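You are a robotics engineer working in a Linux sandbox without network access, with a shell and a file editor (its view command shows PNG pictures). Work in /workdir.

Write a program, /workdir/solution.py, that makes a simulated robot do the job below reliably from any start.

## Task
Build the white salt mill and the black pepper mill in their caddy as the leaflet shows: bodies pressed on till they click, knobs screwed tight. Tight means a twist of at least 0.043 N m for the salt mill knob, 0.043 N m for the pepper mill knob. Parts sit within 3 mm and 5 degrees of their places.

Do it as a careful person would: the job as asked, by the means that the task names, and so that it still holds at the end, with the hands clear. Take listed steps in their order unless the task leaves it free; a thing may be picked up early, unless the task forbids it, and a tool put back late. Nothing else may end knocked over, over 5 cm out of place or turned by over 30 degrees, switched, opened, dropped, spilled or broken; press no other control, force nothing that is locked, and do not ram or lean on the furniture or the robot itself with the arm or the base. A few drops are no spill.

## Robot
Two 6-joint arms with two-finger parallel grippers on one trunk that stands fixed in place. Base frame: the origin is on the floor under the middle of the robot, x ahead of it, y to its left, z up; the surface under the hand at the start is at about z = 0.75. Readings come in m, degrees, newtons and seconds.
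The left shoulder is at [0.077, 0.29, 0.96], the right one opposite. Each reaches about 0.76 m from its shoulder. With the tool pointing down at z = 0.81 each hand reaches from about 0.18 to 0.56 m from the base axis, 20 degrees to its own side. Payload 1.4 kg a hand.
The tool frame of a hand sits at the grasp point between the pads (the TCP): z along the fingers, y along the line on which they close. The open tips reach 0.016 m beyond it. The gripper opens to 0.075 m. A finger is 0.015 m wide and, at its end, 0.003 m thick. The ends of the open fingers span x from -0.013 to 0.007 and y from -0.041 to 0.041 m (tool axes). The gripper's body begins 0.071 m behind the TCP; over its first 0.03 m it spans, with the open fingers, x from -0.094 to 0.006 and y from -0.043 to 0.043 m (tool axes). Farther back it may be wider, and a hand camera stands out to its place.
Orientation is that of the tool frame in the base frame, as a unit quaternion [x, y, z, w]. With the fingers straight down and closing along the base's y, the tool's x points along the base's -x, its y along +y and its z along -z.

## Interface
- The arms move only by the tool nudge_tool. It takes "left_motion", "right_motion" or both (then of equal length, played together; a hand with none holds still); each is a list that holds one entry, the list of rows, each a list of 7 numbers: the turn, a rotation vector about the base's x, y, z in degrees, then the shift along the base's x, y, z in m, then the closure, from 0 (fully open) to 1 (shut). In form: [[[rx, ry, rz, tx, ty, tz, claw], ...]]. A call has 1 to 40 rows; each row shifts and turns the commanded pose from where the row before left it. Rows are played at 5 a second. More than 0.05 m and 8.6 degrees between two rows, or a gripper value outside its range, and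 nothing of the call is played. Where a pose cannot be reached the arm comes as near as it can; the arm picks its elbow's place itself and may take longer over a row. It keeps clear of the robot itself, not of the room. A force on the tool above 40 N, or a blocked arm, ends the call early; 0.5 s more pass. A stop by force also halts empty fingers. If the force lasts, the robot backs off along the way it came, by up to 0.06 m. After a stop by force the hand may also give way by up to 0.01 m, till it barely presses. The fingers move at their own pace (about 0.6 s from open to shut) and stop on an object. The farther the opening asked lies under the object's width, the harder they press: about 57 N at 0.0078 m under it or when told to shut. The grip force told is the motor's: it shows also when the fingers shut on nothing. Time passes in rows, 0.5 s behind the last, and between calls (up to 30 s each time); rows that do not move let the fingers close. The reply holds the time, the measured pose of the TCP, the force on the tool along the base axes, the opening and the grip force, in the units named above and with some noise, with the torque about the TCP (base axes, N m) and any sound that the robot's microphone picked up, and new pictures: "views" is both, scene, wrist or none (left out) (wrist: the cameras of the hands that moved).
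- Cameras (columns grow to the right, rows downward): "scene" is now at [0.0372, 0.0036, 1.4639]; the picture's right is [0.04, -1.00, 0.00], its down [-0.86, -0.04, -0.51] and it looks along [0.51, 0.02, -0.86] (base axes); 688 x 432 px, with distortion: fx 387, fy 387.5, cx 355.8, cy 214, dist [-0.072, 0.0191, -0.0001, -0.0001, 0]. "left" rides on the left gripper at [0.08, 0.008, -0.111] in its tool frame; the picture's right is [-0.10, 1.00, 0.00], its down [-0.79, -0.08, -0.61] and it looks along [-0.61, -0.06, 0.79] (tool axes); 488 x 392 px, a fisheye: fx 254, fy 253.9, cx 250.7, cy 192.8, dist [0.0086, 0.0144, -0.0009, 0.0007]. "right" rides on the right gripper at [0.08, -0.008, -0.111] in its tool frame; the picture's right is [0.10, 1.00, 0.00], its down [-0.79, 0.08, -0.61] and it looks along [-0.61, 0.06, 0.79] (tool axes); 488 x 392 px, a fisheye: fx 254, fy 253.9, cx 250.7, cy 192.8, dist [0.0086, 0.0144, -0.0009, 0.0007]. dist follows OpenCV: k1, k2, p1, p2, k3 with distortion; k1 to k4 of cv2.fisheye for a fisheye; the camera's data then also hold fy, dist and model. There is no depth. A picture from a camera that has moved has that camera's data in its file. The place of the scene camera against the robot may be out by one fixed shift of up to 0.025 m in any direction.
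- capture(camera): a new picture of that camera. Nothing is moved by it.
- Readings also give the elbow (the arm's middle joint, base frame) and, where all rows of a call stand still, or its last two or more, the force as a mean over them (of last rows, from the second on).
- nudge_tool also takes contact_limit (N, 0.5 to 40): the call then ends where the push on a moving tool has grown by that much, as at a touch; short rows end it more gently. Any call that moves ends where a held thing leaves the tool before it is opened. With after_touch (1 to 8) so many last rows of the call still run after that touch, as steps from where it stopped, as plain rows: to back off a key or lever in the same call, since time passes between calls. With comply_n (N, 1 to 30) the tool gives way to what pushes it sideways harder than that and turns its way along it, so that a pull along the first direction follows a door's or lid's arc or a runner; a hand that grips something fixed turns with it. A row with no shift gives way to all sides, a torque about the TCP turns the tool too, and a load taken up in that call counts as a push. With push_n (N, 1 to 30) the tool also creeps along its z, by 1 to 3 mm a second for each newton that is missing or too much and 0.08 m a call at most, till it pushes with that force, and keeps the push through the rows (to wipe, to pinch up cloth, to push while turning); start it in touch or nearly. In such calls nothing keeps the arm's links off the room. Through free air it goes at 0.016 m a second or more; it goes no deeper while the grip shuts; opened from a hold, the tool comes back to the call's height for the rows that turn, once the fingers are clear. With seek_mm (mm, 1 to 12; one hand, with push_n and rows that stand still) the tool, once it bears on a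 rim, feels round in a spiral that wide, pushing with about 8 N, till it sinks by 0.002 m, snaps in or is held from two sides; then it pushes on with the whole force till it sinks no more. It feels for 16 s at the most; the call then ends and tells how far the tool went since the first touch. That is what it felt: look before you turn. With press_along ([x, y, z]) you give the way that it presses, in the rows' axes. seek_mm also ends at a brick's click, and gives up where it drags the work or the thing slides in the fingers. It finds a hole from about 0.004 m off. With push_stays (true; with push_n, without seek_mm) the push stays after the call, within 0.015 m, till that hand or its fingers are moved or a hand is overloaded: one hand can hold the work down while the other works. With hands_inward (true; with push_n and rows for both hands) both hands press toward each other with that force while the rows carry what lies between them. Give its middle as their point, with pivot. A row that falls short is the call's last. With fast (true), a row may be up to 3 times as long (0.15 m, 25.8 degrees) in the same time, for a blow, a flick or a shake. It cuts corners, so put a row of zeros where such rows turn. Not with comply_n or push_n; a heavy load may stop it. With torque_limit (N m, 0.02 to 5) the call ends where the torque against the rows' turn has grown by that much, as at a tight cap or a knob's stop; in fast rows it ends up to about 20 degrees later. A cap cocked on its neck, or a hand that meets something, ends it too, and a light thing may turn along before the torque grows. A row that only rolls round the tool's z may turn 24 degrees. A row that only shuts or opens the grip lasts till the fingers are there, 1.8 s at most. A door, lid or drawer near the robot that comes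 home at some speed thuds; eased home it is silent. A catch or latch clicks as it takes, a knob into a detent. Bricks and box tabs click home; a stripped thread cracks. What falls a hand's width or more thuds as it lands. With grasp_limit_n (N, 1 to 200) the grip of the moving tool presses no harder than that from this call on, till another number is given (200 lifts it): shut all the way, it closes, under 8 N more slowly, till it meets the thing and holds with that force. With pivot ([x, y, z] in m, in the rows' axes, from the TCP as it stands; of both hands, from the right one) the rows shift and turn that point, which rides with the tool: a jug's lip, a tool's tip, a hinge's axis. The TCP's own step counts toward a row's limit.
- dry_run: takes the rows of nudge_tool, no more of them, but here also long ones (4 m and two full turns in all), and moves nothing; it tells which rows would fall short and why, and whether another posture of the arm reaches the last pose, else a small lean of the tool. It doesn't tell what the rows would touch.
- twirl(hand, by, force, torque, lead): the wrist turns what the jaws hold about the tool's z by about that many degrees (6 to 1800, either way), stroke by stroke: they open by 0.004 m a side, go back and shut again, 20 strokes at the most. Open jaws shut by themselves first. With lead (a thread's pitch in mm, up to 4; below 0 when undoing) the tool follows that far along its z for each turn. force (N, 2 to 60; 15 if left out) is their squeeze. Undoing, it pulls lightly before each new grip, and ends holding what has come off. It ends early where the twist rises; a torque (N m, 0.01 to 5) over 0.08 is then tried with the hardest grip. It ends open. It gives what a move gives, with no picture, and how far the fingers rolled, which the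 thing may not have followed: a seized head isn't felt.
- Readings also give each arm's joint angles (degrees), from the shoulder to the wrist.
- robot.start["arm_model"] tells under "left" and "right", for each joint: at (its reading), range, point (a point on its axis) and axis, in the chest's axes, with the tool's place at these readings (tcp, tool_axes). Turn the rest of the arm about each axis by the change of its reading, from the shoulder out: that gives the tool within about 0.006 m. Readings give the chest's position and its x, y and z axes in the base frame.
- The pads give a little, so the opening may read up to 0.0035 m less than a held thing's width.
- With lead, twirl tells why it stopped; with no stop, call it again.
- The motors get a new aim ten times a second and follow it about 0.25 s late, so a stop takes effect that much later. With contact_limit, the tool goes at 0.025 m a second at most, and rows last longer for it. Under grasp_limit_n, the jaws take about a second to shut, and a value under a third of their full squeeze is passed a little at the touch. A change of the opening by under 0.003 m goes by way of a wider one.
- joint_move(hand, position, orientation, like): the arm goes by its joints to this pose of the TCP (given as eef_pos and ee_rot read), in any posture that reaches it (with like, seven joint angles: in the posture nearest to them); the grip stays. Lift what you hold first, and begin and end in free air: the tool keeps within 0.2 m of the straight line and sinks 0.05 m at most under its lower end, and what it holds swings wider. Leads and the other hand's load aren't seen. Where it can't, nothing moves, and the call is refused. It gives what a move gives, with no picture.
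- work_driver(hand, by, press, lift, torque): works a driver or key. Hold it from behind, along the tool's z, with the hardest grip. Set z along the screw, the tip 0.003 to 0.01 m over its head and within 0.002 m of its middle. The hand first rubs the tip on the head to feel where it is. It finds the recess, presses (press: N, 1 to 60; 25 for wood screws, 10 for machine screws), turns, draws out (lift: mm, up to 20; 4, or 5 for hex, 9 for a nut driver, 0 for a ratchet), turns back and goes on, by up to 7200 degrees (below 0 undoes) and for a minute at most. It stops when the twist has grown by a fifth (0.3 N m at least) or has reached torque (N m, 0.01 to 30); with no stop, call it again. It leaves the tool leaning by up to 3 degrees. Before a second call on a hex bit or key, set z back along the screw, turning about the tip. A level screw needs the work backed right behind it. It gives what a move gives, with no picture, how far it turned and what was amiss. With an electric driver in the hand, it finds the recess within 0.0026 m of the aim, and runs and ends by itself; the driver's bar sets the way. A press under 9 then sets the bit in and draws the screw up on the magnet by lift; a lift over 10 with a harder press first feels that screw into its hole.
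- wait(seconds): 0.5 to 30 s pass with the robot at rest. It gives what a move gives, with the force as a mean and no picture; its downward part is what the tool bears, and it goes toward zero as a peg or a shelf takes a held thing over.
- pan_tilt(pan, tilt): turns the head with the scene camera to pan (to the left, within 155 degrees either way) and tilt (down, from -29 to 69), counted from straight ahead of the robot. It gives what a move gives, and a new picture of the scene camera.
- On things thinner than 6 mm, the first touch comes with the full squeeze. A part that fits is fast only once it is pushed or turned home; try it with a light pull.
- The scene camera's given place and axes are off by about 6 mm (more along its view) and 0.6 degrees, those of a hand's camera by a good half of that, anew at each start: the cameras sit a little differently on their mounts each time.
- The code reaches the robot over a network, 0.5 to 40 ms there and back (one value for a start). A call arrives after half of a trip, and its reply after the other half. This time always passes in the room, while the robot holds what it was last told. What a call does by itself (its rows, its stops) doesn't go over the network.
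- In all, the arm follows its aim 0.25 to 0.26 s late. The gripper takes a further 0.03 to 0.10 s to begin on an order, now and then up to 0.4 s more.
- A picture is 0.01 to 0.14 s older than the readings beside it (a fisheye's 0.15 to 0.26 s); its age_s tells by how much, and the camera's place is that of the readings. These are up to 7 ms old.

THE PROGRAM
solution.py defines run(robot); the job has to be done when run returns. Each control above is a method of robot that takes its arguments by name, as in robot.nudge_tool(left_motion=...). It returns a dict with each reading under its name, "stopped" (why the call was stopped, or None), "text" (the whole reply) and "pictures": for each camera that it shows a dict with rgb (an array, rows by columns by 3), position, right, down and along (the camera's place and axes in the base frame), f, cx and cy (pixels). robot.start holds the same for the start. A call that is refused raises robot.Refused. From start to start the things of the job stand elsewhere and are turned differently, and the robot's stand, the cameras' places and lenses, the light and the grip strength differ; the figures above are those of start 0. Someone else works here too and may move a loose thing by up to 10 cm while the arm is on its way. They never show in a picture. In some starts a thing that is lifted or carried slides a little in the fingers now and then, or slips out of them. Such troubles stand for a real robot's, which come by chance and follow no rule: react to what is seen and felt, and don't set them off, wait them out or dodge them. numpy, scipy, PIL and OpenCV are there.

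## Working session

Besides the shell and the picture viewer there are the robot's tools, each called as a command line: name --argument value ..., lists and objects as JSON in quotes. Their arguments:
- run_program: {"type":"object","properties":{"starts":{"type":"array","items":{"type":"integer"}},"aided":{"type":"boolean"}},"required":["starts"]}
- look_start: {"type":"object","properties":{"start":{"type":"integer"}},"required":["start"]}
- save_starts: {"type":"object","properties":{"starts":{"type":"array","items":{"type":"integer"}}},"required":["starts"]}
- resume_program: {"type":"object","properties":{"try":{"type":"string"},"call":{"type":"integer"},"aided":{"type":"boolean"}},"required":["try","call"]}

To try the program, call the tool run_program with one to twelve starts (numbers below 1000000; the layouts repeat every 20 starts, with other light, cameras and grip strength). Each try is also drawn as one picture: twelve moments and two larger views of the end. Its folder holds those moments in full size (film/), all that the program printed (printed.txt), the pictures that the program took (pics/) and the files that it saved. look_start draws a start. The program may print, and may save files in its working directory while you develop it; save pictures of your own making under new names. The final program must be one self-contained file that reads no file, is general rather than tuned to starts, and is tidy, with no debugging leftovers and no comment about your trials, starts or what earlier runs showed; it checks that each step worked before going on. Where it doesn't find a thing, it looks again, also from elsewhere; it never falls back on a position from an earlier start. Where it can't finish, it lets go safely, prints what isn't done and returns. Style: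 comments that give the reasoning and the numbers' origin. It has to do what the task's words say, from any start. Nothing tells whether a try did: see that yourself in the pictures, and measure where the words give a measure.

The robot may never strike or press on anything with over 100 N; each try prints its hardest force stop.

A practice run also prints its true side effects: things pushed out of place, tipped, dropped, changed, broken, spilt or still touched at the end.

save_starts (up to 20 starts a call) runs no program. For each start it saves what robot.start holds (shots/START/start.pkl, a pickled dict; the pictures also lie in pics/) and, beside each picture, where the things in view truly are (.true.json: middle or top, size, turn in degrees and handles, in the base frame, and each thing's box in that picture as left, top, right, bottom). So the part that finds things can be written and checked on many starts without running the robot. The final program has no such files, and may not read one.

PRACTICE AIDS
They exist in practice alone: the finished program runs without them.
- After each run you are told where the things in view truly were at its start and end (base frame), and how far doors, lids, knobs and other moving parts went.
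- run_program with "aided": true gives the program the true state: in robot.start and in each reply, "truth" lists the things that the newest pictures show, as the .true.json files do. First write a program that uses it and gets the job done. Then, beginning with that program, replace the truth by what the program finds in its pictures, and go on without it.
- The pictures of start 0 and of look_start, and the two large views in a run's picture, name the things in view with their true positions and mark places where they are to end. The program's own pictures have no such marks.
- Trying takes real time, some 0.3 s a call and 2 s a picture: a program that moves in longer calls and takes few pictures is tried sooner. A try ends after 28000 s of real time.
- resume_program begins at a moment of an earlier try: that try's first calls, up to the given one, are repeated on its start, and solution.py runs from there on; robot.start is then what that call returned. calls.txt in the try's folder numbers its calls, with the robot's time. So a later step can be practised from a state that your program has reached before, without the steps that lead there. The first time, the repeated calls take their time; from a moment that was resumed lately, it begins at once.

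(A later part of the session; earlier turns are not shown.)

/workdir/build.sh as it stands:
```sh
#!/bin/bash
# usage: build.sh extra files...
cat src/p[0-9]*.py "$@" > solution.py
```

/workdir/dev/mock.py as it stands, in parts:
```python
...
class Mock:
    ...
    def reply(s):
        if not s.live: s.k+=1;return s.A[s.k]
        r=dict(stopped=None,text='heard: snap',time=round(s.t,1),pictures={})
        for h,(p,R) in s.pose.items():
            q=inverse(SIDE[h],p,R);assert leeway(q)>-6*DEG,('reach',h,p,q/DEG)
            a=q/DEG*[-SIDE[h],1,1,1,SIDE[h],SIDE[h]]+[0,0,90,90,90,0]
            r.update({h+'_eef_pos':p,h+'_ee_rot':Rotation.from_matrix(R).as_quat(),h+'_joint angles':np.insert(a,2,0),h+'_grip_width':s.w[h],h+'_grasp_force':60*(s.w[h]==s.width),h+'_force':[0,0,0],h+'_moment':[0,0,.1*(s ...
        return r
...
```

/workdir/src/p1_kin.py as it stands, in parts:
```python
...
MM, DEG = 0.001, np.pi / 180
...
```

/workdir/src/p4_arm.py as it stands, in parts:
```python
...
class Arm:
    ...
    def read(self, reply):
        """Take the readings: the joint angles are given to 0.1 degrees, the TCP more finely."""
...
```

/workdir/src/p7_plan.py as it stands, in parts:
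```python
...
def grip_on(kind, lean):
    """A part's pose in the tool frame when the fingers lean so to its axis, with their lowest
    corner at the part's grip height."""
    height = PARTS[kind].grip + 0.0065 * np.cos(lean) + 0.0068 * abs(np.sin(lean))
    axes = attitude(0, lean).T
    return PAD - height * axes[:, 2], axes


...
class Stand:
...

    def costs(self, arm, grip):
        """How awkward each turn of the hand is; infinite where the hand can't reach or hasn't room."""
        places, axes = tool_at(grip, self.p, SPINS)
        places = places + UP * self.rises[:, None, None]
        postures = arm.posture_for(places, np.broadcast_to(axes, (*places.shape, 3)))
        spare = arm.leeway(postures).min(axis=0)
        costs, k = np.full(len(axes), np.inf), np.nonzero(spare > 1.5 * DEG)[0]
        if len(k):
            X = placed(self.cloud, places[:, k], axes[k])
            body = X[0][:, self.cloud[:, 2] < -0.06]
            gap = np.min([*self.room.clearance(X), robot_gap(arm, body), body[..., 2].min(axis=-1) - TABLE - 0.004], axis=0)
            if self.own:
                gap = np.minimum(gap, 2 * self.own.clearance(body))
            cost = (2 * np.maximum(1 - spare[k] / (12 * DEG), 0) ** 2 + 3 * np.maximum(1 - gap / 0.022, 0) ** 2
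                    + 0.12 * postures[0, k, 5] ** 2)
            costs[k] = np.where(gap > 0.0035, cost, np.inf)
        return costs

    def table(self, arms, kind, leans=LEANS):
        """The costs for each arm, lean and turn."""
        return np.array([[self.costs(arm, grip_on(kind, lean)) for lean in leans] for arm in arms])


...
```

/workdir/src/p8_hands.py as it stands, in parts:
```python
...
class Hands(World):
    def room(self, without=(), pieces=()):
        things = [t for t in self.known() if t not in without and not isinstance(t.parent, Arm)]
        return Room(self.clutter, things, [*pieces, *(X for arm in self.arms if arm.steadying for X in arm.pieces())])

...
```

run_program --starts '[100]' --aided true

```text
start 100: the program ran to its end; ended at 73 s after 28 calls; force stops 0; side effects: none; picture: runs/023_start100/film.png
truly, at the start (base frame, m): mill caddy middle [0.483, 0.021, 0.759], turned -98.0 degrees; salt mill foot middle [0.351, 0.374, 0.759], turned 117.0 degrees; salt grinder shaft middle [0.602, 0.116, 0.819], turned -85.0 degrees; salt grinder ring middle [0.374, 0.208, 0.757], turned 6.0 degrees; mill spring middle [0.466, 0.304, 0.758], turned -174.0 degrees; salt mill head middle [0.481, 0.174, 0.767], turned 67.0 degrees; pepper mill foot middle [0.404, -0.304, 0.759], turned -149.0 degrees; pepper grinder shaft middle [0.608, 0.056, 0.819], turned -85.0 degrees; pepper grinder ring middle [0.493, -0.244, 0.757], turned -154.0 degrees; mill spring middle [0.558, -0.175, 0.758], turned 142.0 degrees; pepper mill head middle [0.27, -0.086, 0.767], turned 156.0 degrees; salt mill body middle [0.324, 0.127, 0.794], turned -174.0 degrees; salt mill knob middle [0.503, 0.381, 0.758], turned -170.0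 degrees; pepper mill body middle [0.57, -0.123, 0.794], turned 95.0 degrees; pepper mill knob middle [0.483, -0.132, 0.758], turned 139.0 degrees; juicer jug middle [0.504, -0.523, 0.78], turned -174.0 degrees
truly, at the end (base frame, m): mill caddy middle [0.483, 0.021, 0.759], turned -98.0 degrees; salt mill foot middle [0.351, 0.374, 0.759], turned 117.0 degrees; salt grinder shaft middle [0.602, 0.116, 0.819], turned -85.0 degrees; salt grinder ring middle [0.374, 0.208, 0.757], turned 6.0 degrees; mill spring middle [0.466, 0.304, 0.758], turned -174.0 degrees; salt mill head middle [0.481, 0.174, 0.767], turned 67.0 degrees; pepper mill foot middle [0.404, -0.304, 0.759], turned -149.0 degrees; pepper grinder shaft middle [0.608, 0.056, 0.819], turned -85.0 degrees; pepper grinder ring middle [0.493, -0.244, 0.757], turned -154.0 degrees; mill spring middle [0.558, -0.175, 0.758], turned 142.0 degrees; pepper mill head middle [0.27, -0.086, 0.767], turned 156.0 degrees; salt mill body middle [0.324, 0.127, 0.794], turned -174.0 degrees; salt mill knob middle [0.503, 0.381, 0.758], turned -170.0 degrees; pepper mill body middle [0.57, -0.123, 0.794], turned 95.0 degrees; pepper mill knob middle [0.483, -0.132, 0.758], turned 139.0 degrees; juicer jug middle [0.504, -0.523, 0.78], turned -174.0 degrees
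rest [ 0.1 -0.9  1.4  0.1 -0.7 -0.1] [ 0.5 -0.5  0.8  0.3  0.2 -0.8]
look [ 0.6 -0.3  0.2  0.8 -0.3 -0.6] [ 0.1  0.6 -0.3 -1.1 -0.2 -0. ]
stop stopped in row 1 (right hand): the force on the tool changed by as much as was asked; the commanded pose now lies on the row's line, as far along as the tool got
stopped [ 0.  0. -0.  0. -0. -0.] [ 0.   0.  -0.1  0.1 -0.   0. ]
still [ 0.   0.  -0.   0.  -0.  -0.1] [-0.   0.  -0.1  0.1 -0.   0. ]
rested [ 0.   0.  -0.   0.  -0.  -0.1] [ 0.1  0.4  0.1  0.5 -0.2 -0.1]
time: 33.4
left_eef_pos: [0.1933, 0.324, 0.9994]
left_ee_rot: [-0.001, 1.0, -0.025, -0.011]
left_force: [0.0, -0.4, -0.6]
left_moment: [-0.01, -0.04, 0.0]
left_grip_width: 0.0748
left_grasp_force: 0.1
left_joint angles: [-10.2, -18.7, 0.0, 116.0, 84.4, 87.4, -10.0]
left_elbow: [-0.0036, 0.2905, 1.21
synced [-0.  0. -0.  0.  0. -0.] [-0.   0.5  0.1  0.6 -0.3 -0.1]
still [-0.  0. -0.  0.  0. -0.] [ 0.   0.4  0.1  0.5 -0.3 -0.1]
look [ 0.4 -0.5  1.1  0.1 -0.2 -0.6] [ 0.3  1.4 -1.4 -0.2 -0.6 -0.5]
stop stopped in row 1 (right hand): the force on the tool changed by as much as was asked; the commanded pose now lies on the row's line, as far along as the tool got
stopped [ 0. -0.  0. -0. -0. -0.] [-0.  0. -0.  0.  0.  0.]
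still [ 0.  -0.1  0.  -0.  -0.  -0. ] [-0.  0. -0.  0.  0.  0.]
rested [ 0.  -0.1  0.  -0.  -0.  -0. ] [ 0.4 -0.3  1.   0.6 -0.2 -0.3]
time: 55.1
left_eef_pos: [0.1925, 0.3279, 1.0016]
left_ee_rot: [-0.002, 1.0, -0.02, -0.016]
left_force: [-0.5, -0.6, -0.6]
left_moment: [0.0, -0.02, -0.02]
left_grip_width: 0.0748
left_grasp_force: 0.0
left_joint angles: [-10.8, -18.2, 0.0, 115.3, 85.2, 88.1, -10.6]
left_elbow: [0.0007, 0.289, 1.210
synced [ 0. -0.  0.  0. -0. -0.] [ 0.1 -0.3  0.5  0.5 -0.1 -0.1]
still [ 0. -0.  0.  0. -0. -0.] [ 0.1 -0.3  0.5  0.5 -0.1 -0.1]
look [-0.2 -1.   0.3  1.6  0.3  0.2] [ 0.5  0.8 -0.8 -0.8  0.2 -0.2]
Not done: look over the table; fit the salt foot; fit the pepper foot; fit the salt shaft; fit the pepper shaft; fit the salt ring; fit the pepper ring; fit the salt spring; fit the pepper spring; fit the salt body; fit the pepper body; fit the salt head; fit the pepper head; fit the salt knob; fit the pepper knob; screw down the salt knob; screw down the pepper knob; tighten the salt knob; tighten the pepper knob.
```

```bash
cd /workdir && ./build.sh dev/lab.py; export OMP_NUM_THREADS=1; (python3 dev/mock.py 111 112 113 114 115 > tmp/m1.txt 2>&1 &  python3 dev/mock.py 116 117 118 119 > tmp/m2.txt 2>&1; wait); cat tmp/m1.txt tmp/m2.txt
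```

```text
111 ......... .........  410 t940 cpu81 sfo:0.0 pfo:0.0 ssh:0.3 psh:0.2 sri:2.8 pri:0.9 ssp:0.5 psp:0.8 sbo:0.1 pbo:0.0 she:0.5 phe:0.2 skn:0.9 pkn:0.0 R142 R180 R60 R67 []
112 ......... .........  444 t1030 cpu93 sfo:0.2 pfo:0.1 ssh:0.2 psh:0.2 sri:0.6 pri:0.7 ssp:0.6 psp:0.6 sbo:0.1 pbo:0.1 she:0.1 phe:0.2 skn:0.0 pkn:0.1 R127 R142 R45 L45 []
113 ......... .........  427 t996 cpu90 sfo:0.0 pfo:0.1 ssh:0.3 psh:0.4 sri:0.5 pri:2.1 ssp:1.0 psp:1.6 sbo:0.1 pbo:0.5 she:0.2 phe:1.7 skn:0.0 pkn:0.1 L142 L142 R15 L67 []
114 ...XX.... .........  410 t942 cpu94 sfo:0.4 pfo:0.2 ssh:0.3 psh:0.3 sri:0.6 pri:2.7 ssp:0.5 psp:1.7 sbo:0.0 pbo:0.2 she:0.2 phe:0.3 skn:0.0 pkn:0.0 L180 L142 L67 L67 []
115 ......... .........  398 t929 cpu63 sfo:0.0 pfo:0.0 ssh:0.2 psh:0.3 sri:1.8 pri:0.8 ssp:0.5 psp:2.0 sbo:0.0 pbo:0.1 she:0.0 phe:1.3 skn:0.0 pkn:0.0 L180 L180 L45 R45 []
116 ......... .........  432 t1002 cpu75 sfo:0.0 pfo:0.2 ssh:0.3 psh:0.2 sri:0.6 pri:1.9 ssp:0.8 psp:0.7 sbo:0.1 pbo:0.3 she:0.3 phe:2.4 skn:2.2 pkn:0.1 L142 L135 R30 L45 []
117 ......... ....X....  395 t925 cpu90 sfo:0.0 pfo:0.4 ssh:0.2 psh:0.1 sri:1.7 pri:2.1 ssp:0.5 psp:1.0 sbo:0.0 pbo:0.4 she:0.4 phe:0.2 skn:0.0 pkn:0.1 L180 L180 L75 L60 []
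118 ......... .........  427 t1003 cpu106 sfo:inf DOWN pfo:0.0 ssh:0.3 psh:0.0 sri:inf DOWN pri:0.6 ssp:1.7 psp:0.4 sbo:0.2 pbo:0.5 she:1.5 phe:0.1 skn:0.4 pkn:0.0 R142 R180 R75 R82 []
SETBACK 89 Trying to fit the pepper ring: the pepper ring can't be put down as it is held.
119 ......... .........  465 t1067 cpu89 sfo:0.0 pfo:0.2 ssh:0.3 psh:0.4 sri:0.6 pri:1.6 DOWN pri:1.7 ssp:1.7 psp:1.3 sbo:0.2 pbo:0.3 she:0.7 phe:0.6 skn:0.1 pkn:0.2 L135 L120 R30 L45 []
```

```bash
cd /workdir && python3 - <<'E'
p='src/p7_plan.py';s=open(p).read()
s=s.replace('''    def costs(self, arm, grip):
        """How awkward each turn of the hand is; infinite where the hand can't reach or hasn't room."""''','''    def costs(self, arm, grip, reserve=0.0):
        """How awkward each turn of the hand is; infinite where the hand can't reach or hasn't
        room. A plan keeps a reserve, as the grip never comes out quite as planned."""''')
s=s.replace("np.nonzero(spare > 1.5 * DEG)[0]","np.nonzero(spare > 1.5 * DEG * reserve)[0]")
s=s.replace("np.where(gap > 0.0035, cost, np.inf)","np.where(gap > 0.0015 + 0.002 * reserve, cost, np.inf)")
s=s.replace("self.costs(arm, grip_on(kind, lean)) for","self.costs(arm, grip_on(kind, lean), 1.0) for")
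open(p,'w').write(s)
E
cat > dev/exp15.py <<'E'

class Exp(Lab):
    n=0
    def report(s,e):
        super().report(e);s.n+=1
        if s.n>8: raise RuntimeError('too many setbacks')
    def call(s,tool,**a):
        if s.reply['time']>1750: raise RuntimeError('too long')
        return super().call(tool,**a)
E
./build.sh dev/lab.py; export OMP_NUM_THREADS=1; python3 dev/mock.py 119; grep -n -B12 SETBACK /tmp/mock/log119.txt | cut -c1-200| head -30;  ./build.sh dev/lab.py dev/exp15.py
```

```text
119 ......... .........  452 t1034 cpu53 sfo:0.0 pfo:0.2 ssh:0.3 psh:0.4 sri:0.6 pri:1.6 ssp:1.7 psp:1.3 sbo:0.2 pbo:0.3 she:0.7 phe:0.6 skn:0.1 pkn:0.2 L135 L120 R30 L45 []
```

run_program --starts '[128,129,130,131,132,133,134,135,136,137,138,139]' --aided true

```text
start 128: the program ran to its end; ended at 1751 s after 656 calls; force stops 0; side effects: salt mill head is still touched; salt mill knob is still touched; picture: runs/024_start128/film.png
truly, at the start (base frame, m): mill caddy middle [0.536, -0.157, 0.759], turned -11.0 degrees; salt mill foot middle [0.575, 0.33, 0.759], turned -126.0 degrees; salt grinder shaft middle [0.57, 0.025, 0.819], turned -79.0 degrees; salt grinder ring middle [0.576, 0.202, 0.757], turned -155.0 degrees; mill spring middle [0.358, 0.056, 0.758], turned -174.0 degrees; salt mill head middle [0.643, 0.119, 0.767], turned 172.0 degrees; pepper mill foot middle [0.46, 0.029, 0.759], turned 110.0 degrees; pepper grinder shaft middle [0.582, -0.034, 0.819], turned -79.0 degrees; pepper grinder ring middle [0.413, -0.35, 0.757], turned 2.0 degrees; mill spring middle [0.653, -0.328, 0.758], turned 12.0 degrees; pepper mill head middle [0.554, -0.288, 0.767], turned 146.0 degrees; salt mill body middle [0.357, 0.174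, 0.794], turned 19.0 degrees; salt mill knob middle [0.353, 0.234, 0.758], turned 171.0 degrees; pepper mill body middle [0.543, 0.119, 0.794], turned 166.0 degrees; pepper mill knob middle [0.686, -0.274, 0.758], turned 147.0 degrees; shaft holder middle [0.576, -0.005, 0.756], turned -79.0 degrees
truly, at the end (base frame, m): mill caddy middle [0.536, -0.157, 0.759], turned -11.0 degrees; salt mill foot middle [0.495, -0.145, 0.77], turned 177.0 degrees; salt mill head middle [0.495, -0.145, 0.872], turned 98.0 degrees; pepper mill foot middle [0.58, -0.162, 0.77], turned 46.0 degrees; pepper mill head middle [0.579, -0.162, 0.872], turned -175.0 degrees; salt mill body middle [0.495, -0.145, 0.817], turned -30.0 degrees; salt mill knob middle [0.495, -0.145, 0.898], turned 133.0 degrees; pepper mill body middle [0.58, -0.162, 0.817], turned -177.0 degrees; pepper mill knob middle [0.579, -0.162, 0.9], turned 23.0 degrees; shaft holder middle [0.576, -0.005, 0.756], turned -79.0 degrees; pulp sweep middle [0.622, -0.456, 0.757], turned -40.0 degrees; leaflet middle [0.857, -0.036, 0.883], turned -101.0 degrees
SETBACK 90 Trying to fit the pepper foot: the pepper foot doesn't go in.
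SETBACK 300 Trying to fit the salt head: the salt head doesn't go over the shaft's square.
FAILED 656 RuntimeError('too long')

start 129: the program ran to its end; ended at 1537 s after 556 calls; force stops 0; side effects: none; picture: runs/024_start129/film.png
truly, at the start (base frame, m): mill caddy middle [0.384, -0.017, 0.759], turned -31.0 degrees; salt mill foot middle [0.403, 0.287, 0.759], turned -108.0 degrees; salt grinder shaft middle [0.624, -0.019, 0.819], turned -97.0 degrees; salt grinder ring middle [0.54, 0.274, 0.757], turned 135.0 degrees; mill spring middle [0.601, 0.071, 0.758], turned 62.0 degrees; salt mill head middle [0.536, 0.148, 0.767], turned 57.0 degrees; pepper mill foot middle [0.336, -0.235, 0.759], turned 64.0 degrees; pepper grinder shaft middle [0.617, -0.078, 0.819], turned -97.0 degrees; pepper grinder ring middle [0.648, -0.225, 0.757], turned -142.0 degrees; mill spring middle [0.579, -0.223, 0.758], turned -93.0 degrees; pepper mill head middle [0.459, -0.417, 0.767], turned 17.0 degrees; salt mill body middle [0.418, 0.111, 0.794], turned -158.0 degrees; salt mill knob middle [0.655, 0.074, 0.758], turned -10.0 degrees; pepper mill body middle [0.582, -0.386, 0.794], turned 1.0 degrees; pepper mill knob middle [0.514, -0.079, 0.758], turned 55.0 degrees; shaft holder middle [0.62, -0.048, 0.756], turned -97.0 degrees
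truly, at the end (base frame, m): mill caddy middle [0.384, -0.017, 0.759], turned -31.0 degrees; salt mill foot middle [0.349, 0.009, 0.77], turned 176.0 degrees; salt mill head middle [0.349, 0.009, 0.872], turned 61.0 degrees; pepper mill foot middle [0.424, -0.035, 0.77], turned 63.0 degrees; pepper mill head middle [0.424, -0.035, 0.872], turned 127.0 degrees; salt mill body middle [0.349, 0.009, 0.817], turned 157.0 degrees; salt mill knob middle [0.35, 0.009, 0.899], turned 176.0 degrees; pepper mill body middle [0.424, -0.035, 0.817], turned 9.0 degrees; pepper mill knob middle [0.424, -0.035, 0.899], turned -57.0 degrees
SETBACK 131 Trying to fit the pepper spring: the hand doesn't get to the pepper spring.
SETBACK 459 Trying to tighten the salt knob: the hand doesn't get to the salt knob.
SETBACK 477 Trying to tighten the salt knob: the hand doesn't get to the salt knob.
SETBACK 494 Trying to tighten the salt knob: the hand doesn't get to the salt knob.
SETBACK 512 Trying to tighten the salt knob: the hand doesn't get to the salt knob.
SETBACK 531 Trying to tighten the salt knob: the hand doesn't get to the salt knob.
SETBACK 550 Trying to tighten the salt knob: the hand doesn't get to the salt knob.
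Not done: tighten the salt knob; tighten the pepper knob.

start 130: the program ran to its end; ended at 1525 s after 585 calls; force stops 0; side effects: none; picture: runs/024_start130/film.png
truly, at the start (base frame, m): mill caddy middle [0.371, -0.117, 0.759], turned -101.0 degrees; salt mill foot middle [0.656, 0.0, 0.759], turned 146.0 degrees; salt grinder shaft middle [0.655, -0.09, 0.819], turned -77.0 degrees; salt grinder ring middle [0.515, 0.252, 0.757], turned -31.0 degrees; mill spring middle [0.539, 0.139, 0.758], turned 174.0 degrees; salt mill head middle [0.64, 0.187, 0.767], turned 74.0 degrees; pepper mill foot middle [0.45, -0.366, 0.759], turned 105.0 degrees; pepper grinder shaft middle [0.668, -0.149, 0.819], turned -77.0 degrees; pepper grinder ring middle [0.501, -0.091, 0.757], turned 174.0 degrees; mill spring middle [0.51, -0.191, 0.758], turned -66.0 degrees; pepper mill head middle [0.514, -0.517, 0.767], turned 34.0 degrees; salt mill body middle [0.48, 0.004, 0.794], turned 74.0 degrees; salt mill knob middle [0.493, 0.168, 0.758], turned -154.0 degrees; pepper mill body middle [0.586, -0.413, 0.794], turned 82.0 degrees; pepper mill knob middle [0.579, -0.218, 0.758], turned 93.0 degrees; shaft holder middle [0.662, -0.119, 0.756], turned -77.0 degrees
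truly, at the end (base frame, m): mill caddy middle [0.37, -0.115, 0.759], turned -100.0 degrees; salt mill foot middle [0.381, -0.074, 0.77], turned 107.0 degrees; salt mill head middle [0.38, -0.075, 0.872], turned -171.0 degrees; pepper mill foot middle [0.366, -0.159, 0.77], turned 150.0 degrees; pepper mill head middle [0.365, -0.159, 0.872], turned 69.0 degrees; salt mill body middle [0.381, -0.074, 0.817], turned 88.0 degrees; salt mill knob middle [0.38, -0.075, 0.898], turned -54.0 degrees; pepper mill body middle [0.366, -0.159, 0.817], turned 119.0 degrees; pepper mill knob middle [0.365, -0.159, 0.898], turned 49.0 degrees
Both mills are built, and their knobs are tight.

start 131: the program ran to its end; ended at 1750 s after 624 calls; force stops 0; side effects: salt mill head is still touched; salt mill knob is still touched; picture: runs/024_start131/film.png
truly, at the start (base frame, m): mill caddy middle [0.435, -0.03, 0.759], turned 172.0 degrees; salt mill foot middle [0.287, 0.044, 0.759], turned -16.0 degrees; salt grinder shaft middle [0.611, -0.062, 0.819], turned -77.0 degrees; salt grinder ring middle [0.592, 0.193, 0.757], turned -172.0 degrees; mill spring middle [0.532, 0.169, 0.758], turned -141.0 degrees; salt mill head middle [0.516, 0.304, 0.767], turned -90.0 degrees; pepper mill foot middle [0.34, -0.276, 0.759], turned -112.0 degrees; pepper grinder shaft middle [0.624, -0.121, 0.819], turned -77.0 degrees; pepper grinder ring middle [0.467, -0.153, 0.757], turned 105.0 degrees; mill spring middle [0.412, -0.165, 0.758], turned -91.0 degrees; pepper mill head middle [0.627, -0.346, 0.767], turned 117.0 degrees; salt mill body middle [0.438, 0.074, 0.794], turned 22.0 degrees; salt mill knob middle [0.638, -0.005, 0.758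], turned 105.0 degrees; pepper mill body middle [0.426, -0.386, 0.794], turned 172.0 degrees; pepper mill knob middle [0.564, -0.242, 0.758], turned -29.0 degrees; juicer jug middle [0.504, -0.623, 0.78], turned -174.0 degrees
truly, at the end (base frame, m): mill caddy middle [0.435, -0.03, 0.759], turned 172.0 degrees; salt mill foot middle [0.478, -0.04, 0.77], turned -67.0 degrees; salt mill head middle [0.478, -0.04, 0.872], turned -125.0 degrees; pepper mill foot middle [0.391, -0.028, 0.77], turned -95.0 degrees; pepper mill head middle [0.391, -0.029, 0.872], turned 58.0 degrees; salt mill body middle [0.478, -0.04, 0.817], turned -8.0 degrees; salt mill knob middle [0.478, -0.04, 0.899], turned -121.0 degrees; pepper mill body middle [0.391, -0.028, 0.817], turned 134.0 degrees; pepper mill knob middle [0.391, -0.029, 0.899], turned -156.0 degrees; shaft holder middle [0.617, -0.092, 0.756], turned -77.0 degrees; leaflet middle [0.801, -0.069, 0.883], turned -89.0 degrees
SETBACK 233 Trying to fit the pepper body: the pepper body doesn't go in.
SETBACK 302 Trying to fit the pepper body: the pepper body doesn't go in.
FAILED 624 RuntimeError('too long')

start 132: the program ran to its end; ended at 1751 s after 698 calls; force stops 0; side effects: salt mill head is still touched; picture: runs/024_start132/film.png
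truly, at the start (base frame, m): mill caddy middle [0.489, 0.025, 0.759], turned -90.0 degrees; salt mill foot middle [0.682, 0.375, 0.759], turned -22.0 degrees; salt grinder shaft middle [0.574, 0.079, 0.819], turned -81.0 degrees; salt grinder ring middle [0.465, 0.452, 0.757], turned -142.0 degrees; mill spring middle [0.526, 0.242, 0.758], turned 17.0 degrees; salt mill head middle [0.588, 0.196, 0.767], turned -77.0 degrees; pepper mill foot middle [0.418, -0.3, 0.759], turned 61.0 degrees; pepper grinder shaft middle [0.584, 0.019, 0.819], turned -81.0 degrees; pepper grinder ring middle [0.508, -0.121, 0.757], turned 156.0 degrees; mill spring middle [0.497, -0.247, 0.758], turned -167.0 degrees; pepper mill head middle [0.418, -0.13, 0.767], turned -83.0 degrees; salt mill body middle [0.358, -0.008, 0.794], turned -145.0 degrees; salt mill knob middle [0.518, 0.17, 0.758], turned 157.0 degrees; pepper mill body middle [0.337, -0.197, 0.794], turned -3.0 degrees; pepper mill knob middle [0.584, -0.09, 0.758], turned -112.0 degrees; shaft holder middle [0.579, 0.049, 0.756], turned -81.0 degrees
truly, at the end (base frame, m): mill caddy middle [0.489, 0.025, 0.759], turned -90.0 degrees; salt mill foot middle [0.492, 0.069, 0.77], turned -92.0 degrees; salt mill head middle [0.493, 0.069, 0.872], turned -111.0 degrees; pepper mill foot middle [0.494, -0.018, 0.77], turned 113.0 degrees; pepper mill head middle [0.494, -0.018, 0.872], turned -155.0 degrees; salt mill body middle [0.492, 0.069, 0.817], turned -168.0 degrees; salt mill knob middle [0.492, 0.069, 0.898], turned 84.0 degrees; pepper mill body middle [0.494, -0.018, 0.817], turned -10.0 degrees; pepper mill knob middle [0.494, -0.018, 0.899], turned 104.0 degrees; shaft holder middle [0.579, 0.049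, 0.756], turned -81.0 degrees; leaflet middle [0.798, -0.008, 0.883], turned -90.0 degrees; juicer jug middle [0.504, -0.523, 0.78], turned -174.0 degrees; pulp sweep middle [0.572, -0.406, 0.757], turned -40.0 degrees
SETBACK 245 Trying to fit the pepper head: the pepper head slipped out of the fingers.
SETBACK 639 Trying to tighten the salt knob: the salt knob doesn't get tight.
SETBACK 684 Trying to tighten the salt knob: stopped in row 8 (right hand): the held thing left the tool; the commanded pose is now the measured one.
FAILED 698 RuntimeError('too long')

start 133: the program ran to its end; ended at 1753 s after 712 calls; force stops 0; side effects: salt mill head is still touched; picture: runs/024_start133/film.png
truly, at the start (base frame, m): mill caddy middle [0.532, 0.145, 0.759], turned -102.0 degrees; salt mill foot middle [0.432, 0.373, 0.759], turned 4.0 degrees; salt grinder shaft middle [0.635, 0.048, 0.819], turned -90.0 degrees; salt grinder ring middle [0.338, 0.244, 0.757], turned 49.0 degrees; mill spring middle [0.593, 0.264, 0.758], turned 107.0 degrees; salt mill head middle [0.659, 0.284, 0.767], turned -3.0 degrees; pepper mill foot middle [0.528, -0.004, 0.759], turned 70.0 degrees; pepper grinder shaft middle [0.635, -0.012, 0.819], turned -90.0 degrees; pepper grinder ring middle [0.529, -0.169, 0.757], turned 36.0 degrees; mill spring middle [0.525, -0.334, 0.758], turned 147.0 degrees; pepper mill head middle [0.66, 0.164, 0.767], turned 120.0 degrees; salt mill body middle [0.345, 0.12, 0.794], turned -121.0 degrees; salt mill knob middle [0.427, 0.034, 0.758], turned 88.0 degrees; pepper mill body middle [0.607, -0.187, 0.794], turned -51.0 degrees; pepper mill knob middle [0.419, -0.082, 0.758], turned -71.0 degrees; juicer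 jug middle [0.554, -0.523, 0.78], turned -174.0 degrees
truly, at the end (base frame, m): mill caddy middle [0.532, 0.145, 0.759], turned -102.0 degrees; salt mill foot middle [0.544, 0.186, 0.771], turned -42.0 degrees; salt mill head middle [0.543, 0.185, 0.872], turned -124.0 degrees; pepper mill foot middle [0.527, 0.102, 0.77], turned 113.0 degrees; pepper mill head middle [0.527, 0.101, 0.872], turned -154.0 degrees; salt mill body middle [0.544, 0.186, 0.817], turned -124.0 degrees; salt mill knob middle [0.543, 0.185, 0.898], turned 121.0 degrees; pepper mill body middle [0.527, 0.102, 0.817], turned -29.0 degrees; pepper mill knob middle [0.527, 0.102, 0.898], turned 155.0 degrees; shaft holder middle [0.634, 0.018, 0.756], turned -90.0 degrees; leaflet middle [0.859, -0.029, 0.883], turned -80.0 degrees
SETBACK 14 Trying to fit the salt foot: something near the salt foot has been moved.
SETBACK 290 Trying to fit the pepper head: the pepper head doesn't go in.
SETBACK 696 Trying to tighten the salt knob: the salt knob doesn't get tight.
FAILED 712 RuntimeError('too long')

start 134: the program ran to its end; ended at 1507 s after 579 calls; force stops 0; side effects: none; picture: runs/024_start134/film.png
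truly, at the start (base frame, m): mill caddy middle [0.458, 0.061, 0.759], turned 11.0 degrees; salt mill foot middle [0.577, 0.23, 0.759], turned -80.0 degrees; salt grinder shaft middle [0.627, 0.07, 0.819], turned -93.0 degrees; salt grinder ring middle [0.52, 0.319, 0.757], turned -55.0 degrees; mill spring middle [0.537, 0.38, 0.758], turned 72.0 degrees; salt mill head middle [0.625, 0.325, 0.767], turned -99.0 degrees; pepper mill foot middle [0.413, -0.204, 0.759], turned -4.0 degrees; pepper grinder shaft middle [0.624, 0.01, 0.819], turned -93.0 degrees; pepper grinder ring middle [0.556, -0.204, 0.757], turned -147.0 degrees; mill spring middle [0.486, -0.154, 0.758], turned -60.0 degrees; pepper mill head middle [0.308, 0.082, 0.767], turned 38.0 degrees; salt mill body middle [0.487, 0.226, 0.794], turned 129.0 degrees; salt mill knob middle [0.287, 0.413, 0.758], turned -11.0 degrees; pepper mill body middle [0.494, -0.087, 0.794], turned -80.0 degrees; pepper mill knob middle [0.338, -0.021, 0.758], turned 164.0 degrees; juicer jug middle [0.504, -0.473, 0.78], turned -174.0 degrees
truly, at the end (base frame, m): mill caddy middle [0.458, 0.061, 0.759], turned 11.0 degrees; salt mill foot middle [0.415, 0.058, 0.77], turned -107.0 degrees; salt mill head middle [0.415, 0.058, 0.872], turned 48.0 degrees; pepper mill foot middle [0.499, 0.072, 0.77], turned 6.0 degrees; pepper mill head middle [0.5, 0.072, 0.872], turned -44.0 degrees; salt mill body middle [0.415, 0.058, 0.817], turned 87.0 degrees; salt mill knob middle [0.415, 0.058, 0.898], turned 58.0 degrees; pepper mill body middle [0.499, 0.072, 0.817], turned -73.0 degrees; pepper mill knob middle [0.5, 0.072, 0.898], turned 69.0 degrees; juicer jug middle [0.504, -0.473, 0.78], turned -174.0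 degrees; pulp sweep middle [0.572, -0.356, 0.757], turned -40.0 degrees
SETBACK 215 Trying to fit the pepper head: something near the pepper head has been moved.
Both mills are built, and their knobs are tight.

start 135: the program ran to its end; ended at 1754 s after 661 calls; force stops 0; side effects: none; picture: runs/024_start135/film.png
truly, at the start (base frame, m): mill caddy middle [0.352, 0.057, 0.759], turned 97.0 degrees; salt mill foot middle [0.558, 0.27, 0.759], turned 132.0 degrees; salt grinder shaft middle [0.625, 0.085, 0.819], turned -84.0 degrees; salt grinder ring middle [0.464, 0.113, 0.757], turned 2.0 degrees; mill spring middle [0.509, 0.12, 0.758], turned 161.0 degrees; salt mill head middle [0.556, 0.381, 0.767], turned 67.0 degrees; pepper mill foot middle [0.475, -0.172, 0.759], turned -79.0 degrees; pepper grinder shaft middle [0.631, 0.026, 0.819], turned -84.0 degrees; pepper grinder ring middle [0.546, -0.001, 0.757], turned -179.0 degrees; pepper mill head middle [0.683, -0.066, 0.767], turned -115.0 degrees; salt mill body middle [0.465, 0.363, 0.794], turned 123.0 degrees; salt mill knob middle [0.459, 0.428, 0.758], turned 106.0 degrees; pepper mill body middle [0.593, -0.173, 0.794], turned -134.0 degrees; pepper mill knob middle [0.489, 0.062, 0.758], turned 18.0 degrees; shaft holder middle [0.628, 0.055, 0.756], turned -84.0 degrees; pulp sweep middle [0.622, -0.356, 0.757], turned -40.0 degrees
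truly, at the end (base frame, m): mill caddy middle [0.352, 0.057, 0.759], turned 97.0 degrees; salt mill foot middle [0.354, 0.014, 0.77], turned 70.0 degrees; salt mill head middle [0.354, 0.014, 0.872], turned -138.0 degrees; pepper mill foot middle [0.343, 0.1, 0.77], turned -115.0 degrees; pepper mill head middle [0.342, 0.101, 0.872], turned 44.0 degrees; salt mill body middle [0.354, 0.014, 0.817], turned 49.0 degrees; salt mill knob middle [0.354, 0.014, 0.898], turned -80.0 degrees; pepper mill body middle [0.343, 0.1, 0.817], turned -99.0 degrees; pepper mill knob middle [0.343, 0.101, 0.899], turned -134.0 degrees; juicer jug middle [0.554, -0.473, 0.78], turned -174.0 degrees
SETBACK 88 Trying to fit the pepper foot: the pepper foot doesn't go in.
SETBACK 272 Trying to fit the salt head: something near the salt head has been moved.
SETBACK 637 Trying to tighten the salt knob: the salt knob doesn't get tight.
SETBACK 655 Trying to tighten the salt knob: the hand doesn't get to the salt knob.
FAILED 661 RuntimeError('too long')

start 136: the program ran to its end; ended at 1592 s after 615 calls; force stops 0; side effects: none; picture: runs/024_start136/film.png
truly, at the start (base frame, m): mill caddy middle [0.519, 0.077, 0.759], turned -82.0 degrees; salt mill foot middle [0.4, 0.388, 0.759], turned -119.0 degrees; salt grinder shaft middle [0.622, 0.177, 0.819], turned -86.0 degrees; salt grinder ring middle [0.525, 0.294, 0.757], turned -58.0 degrees; mill spring middle [0.465, 0.243, 0.758], turned -110.0 degrees; salt mill head middle [0.532, -0.107, 0.767], turned -28.0 degrees; pepper mill foot middle [0.395, -0.266, 0.759], turned 152.0 degrees; pepper grinder shaft middle [0.626, 0.117, 0.819], turned -86.0 degrees; pepper grinder ring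 middle [0.408, 0.094, 0.757], turned -91.0 degrees; mill spring middle [0.458, -0.053, 0.758], turned 96.0 degrees; pepper mill head middle [0.617, 0.001, 0.767], turned -102.0 degrees; salt mill body middle [0.388, 0.204, 0.794], turned -59.0 degrees; salt mill knob middle [0.652, 0.232, 0.758], turned -14.0 degrees; pepper mill body middle [0.337, 0.004, 0.794], turned -107.0 degrees; pepper mill knob middle [0.324, -0.114, 0.758], turned 13.0 degrees; shaft holder middle [0.624, 0.147, 0.756], turned -86.0 degrees
truly, at the end (base frame, m): mill caddy middle [0.518, 0.077, 0.759], turned -83.0 degrees; salt mill foot middle [0.516, 0.12, 0.77], turned -160.0 degrees; salt mill head middle [0.516, 0.119, 0.872], turned 50.0 degrees; pepper mill foot middle [0.529, 0.035, 0.77], turned 161.0 degrees; pepper mill head middle [0.53, 0.035, 0.872], turned 62.0 degrees; salt mill body middle [0.516, 0.12, 0.817], turned -86.0 degrees; salt mill knob middle [0.516, 0.119, 0.898], turned 43.0 degrees; pepper mill body middle [0.529, 0.035, 0.817], turned -75.0 degrees; pepper mill knob middle [0.53, 0.035, 0.898], turned 165.0 degrees; juicer jug middle [0.504, -0.473, 0.78], turned -174.0 degrees; pulp sweep middle [0.572, -0.356, 0.757], turned -40.0 degrees
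SETBACK 227 Trying to fit the pepper head: the fingers didn't close on the pepper head.
Both mills are built, and their knobs are tight.

start 137: the program ran to its end; ended at 1516 s after 569 calls; force stops 0; side effects: none; picture: runs/024_start137/film.png
truly, at the start (base frame, m): mill caddy middle [0.391, 0.143, 0.759], turned -157.0 degrees; salt mill foot middle [0.402, 0.459, 0.759], turned -75.0 degrees; salt grinder shaft middle [0.571, 0.235, 0.819], turned -82.0 degrees; salt grinder ring middle [0.476, 0.348, 0.757], turned -37.0 degrees; mill spring middle [0.458, 0.241, 0.758], turned 173.0 degrees; salt mill head middle [0.582, 0.102, 0.767], turned -176.0 degrees; pepper mill foot middle [0.684, -0.214, 0.759], turned 51.0 degrees; pepper grinder shaft middle [0.579, 0.176, 0.819], turned -82.0 degrees; pepper grinder ring middle [0.631, -0.01, 0.757], turned 82.0 degrees; mill spring middle [0.473, -0.154, 0.758], turned 105.0 degrees; pepper mill head middle [0.402, -0.083, 0.767], turned -75.0 degrees; salt mill body middle [0.397, 0.007, 0.794], turned -2.0 degrees; salt mill knob middle [0.42, 0.34, 0.758], turned -158.0 degrees; pepper mill body middle [0.66, -0.091, 0.794], turned -164.0 degrees; pepper mill knob middle [0.431, -0.199, 0.758], turned -37.0 degrees; juicer jug middle [0.504, -0.423, 0.78], turned -174.0 degrees
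truly, at the end (base frame, m): mill caddy middle [0.391, 0.143, 0.759], turned -157.0 degrees; salt mill foot middle [0.432, 0.156, 0.77], turned -137.0 degrees; salt mill head middle [0.432, 0.155, 0.872], turned -103.0 degrees; pepper mill foot middle [0.353, 0.122, 0.77], turned 82.0 degrees; pepper mill head middle [0.353, 0.122, 0.872], turned -135.0 degrees; salt mill body middle [0.432, 0.156, 0.817], turned -3.0 degrees; salt mill knob middle [0.432, 0.155, 0.898], turned 113.0 degrees; pepper mill body middle [0.353, 0.122, 0.817], turned -140.0 degrees; pepper mill knob middle [0.354, 0.122, 0.898], turned -110.0 degrees; juicer jug middle [0.504, -0.423, 0.78], turned -174.0 degrees; pulp sweep middle [0.572, -0.306, 0.757], turned -40.0 degrees
Both mills are built, and their knobs are tight.

start 138: the program ran to its end; ended at 1750 s after 655 calls; force stops 0; side effects: none; picture: runs/024_start138/film.png
truly, at the start (base frame, m): mill caddy middle [0.508, -0.216, 0.759], turned -176.0 degrees; salt mill foot middle [0.68, 0.249, 0.759], turned 107.0 degrees; salt grinder shaft middle [0.478, -0.062, 0.819], turned -103.0 degrees; salt grinder ring middle [0.477, 0.327, 0.757], turned -92.0 degrees; mill spring middle [0.412, 0.185, 0.758], turned -143.0 degrees; salt mill head middle [0.484, 0.207, 0.767], turned 77.0 degrees; pepper mill foot middle [0.354, -0.173, 0.759], turned -143.0 degrees; pepper grinder shaft middle [0.465, -0.121, 0.819], turned -103.0 degrees; pepper grinder ring middle [0.531, -0.338, 0.757], turned -169.0 degrees; mill spring middle [0.295, -0.275, 0.758], turned 18.0 degrees; pepper mill head middle [0.39, 0.034, 0.767], turned 29.0 degrees; salt mill body middle [0.509, 0.057, 0.794],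 turned 26.0 degrees; salt mill knob middle [0.323, 0.219, 0.758], turned 6.0 degrees; pepper mill body middle [0.592, 0.085, 0.794], turned 87.0 degrees; pepper mill knob middle [0.349, -0.237, 0.758], turned 178.0 degrees; shaft holder middle [0.471, -0.091, 0.756], turned -103.0 degrees
truly, at the end (base frame, m): mill caddy middle [0.508, -0.216, 0.759], turned -176.0 degrees; salt mill foot middle [0.551, -0.217, 0.77], turned -2.0 degrees; salt mill head middle [0.551, -0.217, 0.872], turned -97.0 degrees; pepper mill foot middle [0.465, -0.223, 0.77], turned 159.0 degrees; pepper mill head middle [0.464, -0.223, 0.872], turned 130.0 degrees; salt mill body middle [0.551, -0.217, 0.817], turned -2.0 degrees; salt mill knob middle [0.552, -0.217, 0.898], turned 58.0 degrees; pepper mill body middle [0.465, -0.223, 0.817], turned 36.0 degrees; pepper mill knob middle [0.464, -0.223, 0.9], turned 1.0 degrees; shaft holder middle [0.471, -0.091, 0.756], turned -103.0 degrees; leaflet middle [0.791, -0.082, 0.883], turned -83.0 degrees; pulp sweep middle [0.572, -0.506, 0.757], turned -40.0 degrees; juicer jug middle [0.504, -0.623, 0.78], turned -174.0 degrees
SETBACK 21 Trying to fit the salt foot: a pose was out of reach.
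SETBACK 170 Trying to fit the salt ring: the salt ring doesn't go in.
SETBACK 289 Trying to fit the salt head: the salt head slipped out of the fingers.
SETBACK 647 Trying to tighten the salt knob: the salt knob doesn't get tight.
FAILED 655 RuntimeError('too long')

start 139: the program ran to its end; ended at 1751 s after 699 calls; force stops 0; side effects: none; picture: runs/024_start139/film.png
truly, at the start (base frame, m): mill caddy middle [0.538, 0.04, 0.759], turned -89.0 degrees; salt mill foot middle [0.328, 0.389, 0.759], turned 24.0 degrees; salt grinder shaft middle [0.631, 0.034, 0.819], turned -81.0 degrees; salt grinder ring middle [0.401, 0.079, 0.757], turned 51.0 degrees; mill spring middle [0.563, 0.167, 0.758], turned 94.0 degrees; salt mill head middle [0.535, -0.109, 0.767], turned 81.0 degrees; pepper mill foot middle [0.653, -0.198, 0.759], turned -175.0 degrees; pepper grinder shaft middle [0.64, -0.025, 0.819], turned -81.0 degrees; pepper grinder ring middle [0.553, -0.186, 0.757], turned -87.0 degrees; mill spring middle [0.378, -0.322, 0.758], turned 108.0 degrees; pepper mill head middle [0.619, 0.232, 0.767], turned 9.0 degrees; salt mill body middle [0.557, 0.361, 0.794], turned -158.0 degrees; salt mill knob middle [0.412, 0.228, 0.758], turned 136.0 degrees; pepper mill body middle [0.387, -0.136, 0.794], turned -169.0 degrees; pepper mill knob middle [0.476, -0.142, 0.758], turned -16.0 degrees; shaft holder middle [0.636, 0.005, 0.756], turned -81.0 degrees
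truly, at the end (base frame, m): mill caddy middle [0.538, 0.04, 0.759], turned -89.0 degrees; salt mill foot middle [0.542, 0.083, 0.77], turned -29.0 degrees; salt mill head middle [0.543, 0.082, 0.872], turned -68.0 degrees; pepper mill foot middle [0.543, -0.003, 0.77], turned -171.0 degrees; pepper mill head middle [0.544, -0.004, 0.872], turned 100.0 degrees; salt mill body middle [0.542, 0.083, 0.817], turned 154.0 degrees; salt mill knob middle [0.543, 0.082, 0.898], turned -42.0 degrees; pepper mill body middle [0.543, -0.003, 0.817], turned 176.0 degrees; pepper mill knob middle [0.544, -0.004, 0.898], turned 113.0 degrees
SETBACK 270 Trying to fit the pepper head: the pepper head doesn't go over the shaft's square.
SETBACK 489 Trying to screw down the pepper knob: stopped in row 2 (left hand): the held thing left the tool; the commanded pose is now the measured one.
Both mills are built, and their knobs are tight.
```

```bash
cd /workdir; for st in 128 129 130 131 132 133 134 135 136 137 138 139; do echo "== $st"; awk '/^tighten/{f=1} f' runs/024_start$st/log.txt | grep -E "^tighten|^strokes|twist|SETBACK" | awk '{ if($1=="twist") printf "%s ", $2; else printf "\n%s ", substr($0,1,60)}' ; echo; done
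```

```text
== 128

tighten(salt) [579 t1600] 
strokes right lean 20 first 45 sweep 68 0.030 0.037 0.053 0.037 0.060 0.053 0.020 0.043 0.050 0.190 
    torques.append(self.twist(arm, knob) - idle) 
  File "solution.py", line 1978, in twist 
    r=super().twist(arm,knob);say('  twist %.3f'%r,'M',arm.m 
  File "solution.py", line 1827, in twist 
== 129

tighten(salt) [448 t1231] 
strokes right lean 15 first 38 sweep 45 
SETBACK 459 Trying to tighten the salt knob: the hand doesn' 
tighten(salt) [466 t1285] 
strokes right lean 15 first 38 sweep 45 
SETBACK 477 Trying to tighten the salt knob: the hand doesn' 
tighten(salt) [484 t1338] 
strokes right lean 15 first 30 sweep 45 
SETBACK 494 Trying to tighten the salt knob: the hand doesn' 
tighten(salt) [501 t1388] 
strokes right lean 15 first 38 sweep 45 
SETBACK 512 Trying to tighten the salt knob: the hand doesn' 
tighten(salt) [519 t1439] 
strokes right lean 15 first 68 sweep 45 
SETBACK 531 Trying to tighten the salt knob: the hand doesn' 
tighten(salt) [538 t1491] 
strokes right lean 15 first 38 sweep 45 
SETBACK 550 Trying to tighten the salt knob: the hand doesn' 
== 130

tighten(salt) [420 t1216] 
strokes right lean 25 first 15 sweep 60 0.023 0.033 0.030 0.037 0.030 0.013 0.033 0.053 0.137 0.173 
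tighten(pepper) [493 t1362] 
strokes left lean 30 first 322 sweep 38 0.040 0.023 0.060 0.027 0.047 0.057 0.057 0.087 0.163 0.197 
== 131

tighten(salt) [566 t1632] 
strokes right lean 25 first 38 sweep 60 0.037 0.047 0.047 0.043 0.050 0.043 0.047 0.067 
    torques.append(self.twist(arm, knob) - idle) 
  File "solution.py", line 1978, in twist 
    r=super().twist(arm,knob);say('  twist %.3f'%r,'M',arm.m 
  File "solution.py", line 1827, in twist 
== 132

tighten(salt) [522 t1424] 
strokes right lean 35 first 52 sweep 45 0.050 0.050 0.053 0.047 0.057 0.017 0.060 0.063 0.047 0.043 0.047 0.030 0.053 0.043 0.053 
SETBACK 639 Trying to tighten the salt knob: the salt knob d 
tighten(salt) [646 t1636] 
strokes right lean 35 first 52 sweep 45 0.050 0.057 0.087 0.087 
SETBACK 684 Trying to tighten the salt knob: stopped in row  
tighten(salt) [693 t1734] 
strokes right lean 35 first 52 sweep 45 
== 133

tighten(salt) [572 t1531] 
strokes right lean 60 first 52 sweep 15 0.037 0.043 0.050 0.057 0.037 0.043 0.043 0.060 0.060 0.047 0.040 0.053 0.057 0.070 0.060 
SETBACK 696 Trying to tighten the salt knob: the salt knob d 
tighten(salt) [703 t1727] 
strokes right lean 60 first 52 sweep 15 
== 134

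tighten(salt) [436 t1227] 
strokes left lean 20 first 22 sweep 60 0.033 0.040 0.027 0.063 0.047 0.040 0.027 0.077 0.187 0.240 
tighten(pepper) [514 t1380] 
strokes left lean 20 first 22 sweep 60 0.007 0.030 0.027 0.053 0.043 0.047 0.127 0.113 
== 135

tighten(salt) [513 t1488] 
strokes left lean 20 first 22 sweep 38 0.393 0.437 0.050 0.053 0.047 0.040 0.057 0.070 0.070 0.037 0.053 0.047 0.010 0.050 0.050 
SETBACK 637 Trying to tighten the salt knob: the salt knob d 
tighten(salt) [644 t1704] 
strokes left lean 15 first 315 sweep 45 
SETBACK 655 Trying to tighten the salt knob: the hand doesn' 
== 136

tighten(salt) [472 t1323] 
strokes left lean 25 first 345 sweep 68 0.010 0.033 0.050 0.030 0.050 0.013 0.000 0.033 0.033 0.170 0.180 
tighten(pepper) [564 t1496] 
strokes left lean 35 first 22 sweep 45 0.037 0.050 0.057 0.150 0.183 
== 137

tighten(salt) [447 t1273] 
strokes left lean 20 first 38 sweep 52 0.020 0.050 0.040 0.047 0.050 0.083 0.220 0.217 
tighten(pepper) [512 t1399] 
strokes left lean 25 first 15 sweep 68 0.033 0.047 0.023 0.047 0.030 0.213 0.227 
== 138

tighten(salt) [544 t1531] 
strokes right lean 25 first 45 sweep 60 0.033 0.067 0.057 0.007 0.030 0.057 0.047 0.047 0.027 0.037 0.030 0.067 0.033 0.120 0.090 
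SETBACK 647 Trying to tighten the salt knob: the salt knob d 
tighten(salt) [654 t1741] 
== 139

tighten(salt) [569 t1514] 
strokes right lean 45 first 52 sweep 30 0.027 0.117 0.167 
tighten(pepper) [601 t1572] 
strokes left lean 35 first 352 sweep 45 0.013 0.050 0.047 0.010 0.067 0.030 0.030 0.060 0.053 0.057 0.200 0.197 
```

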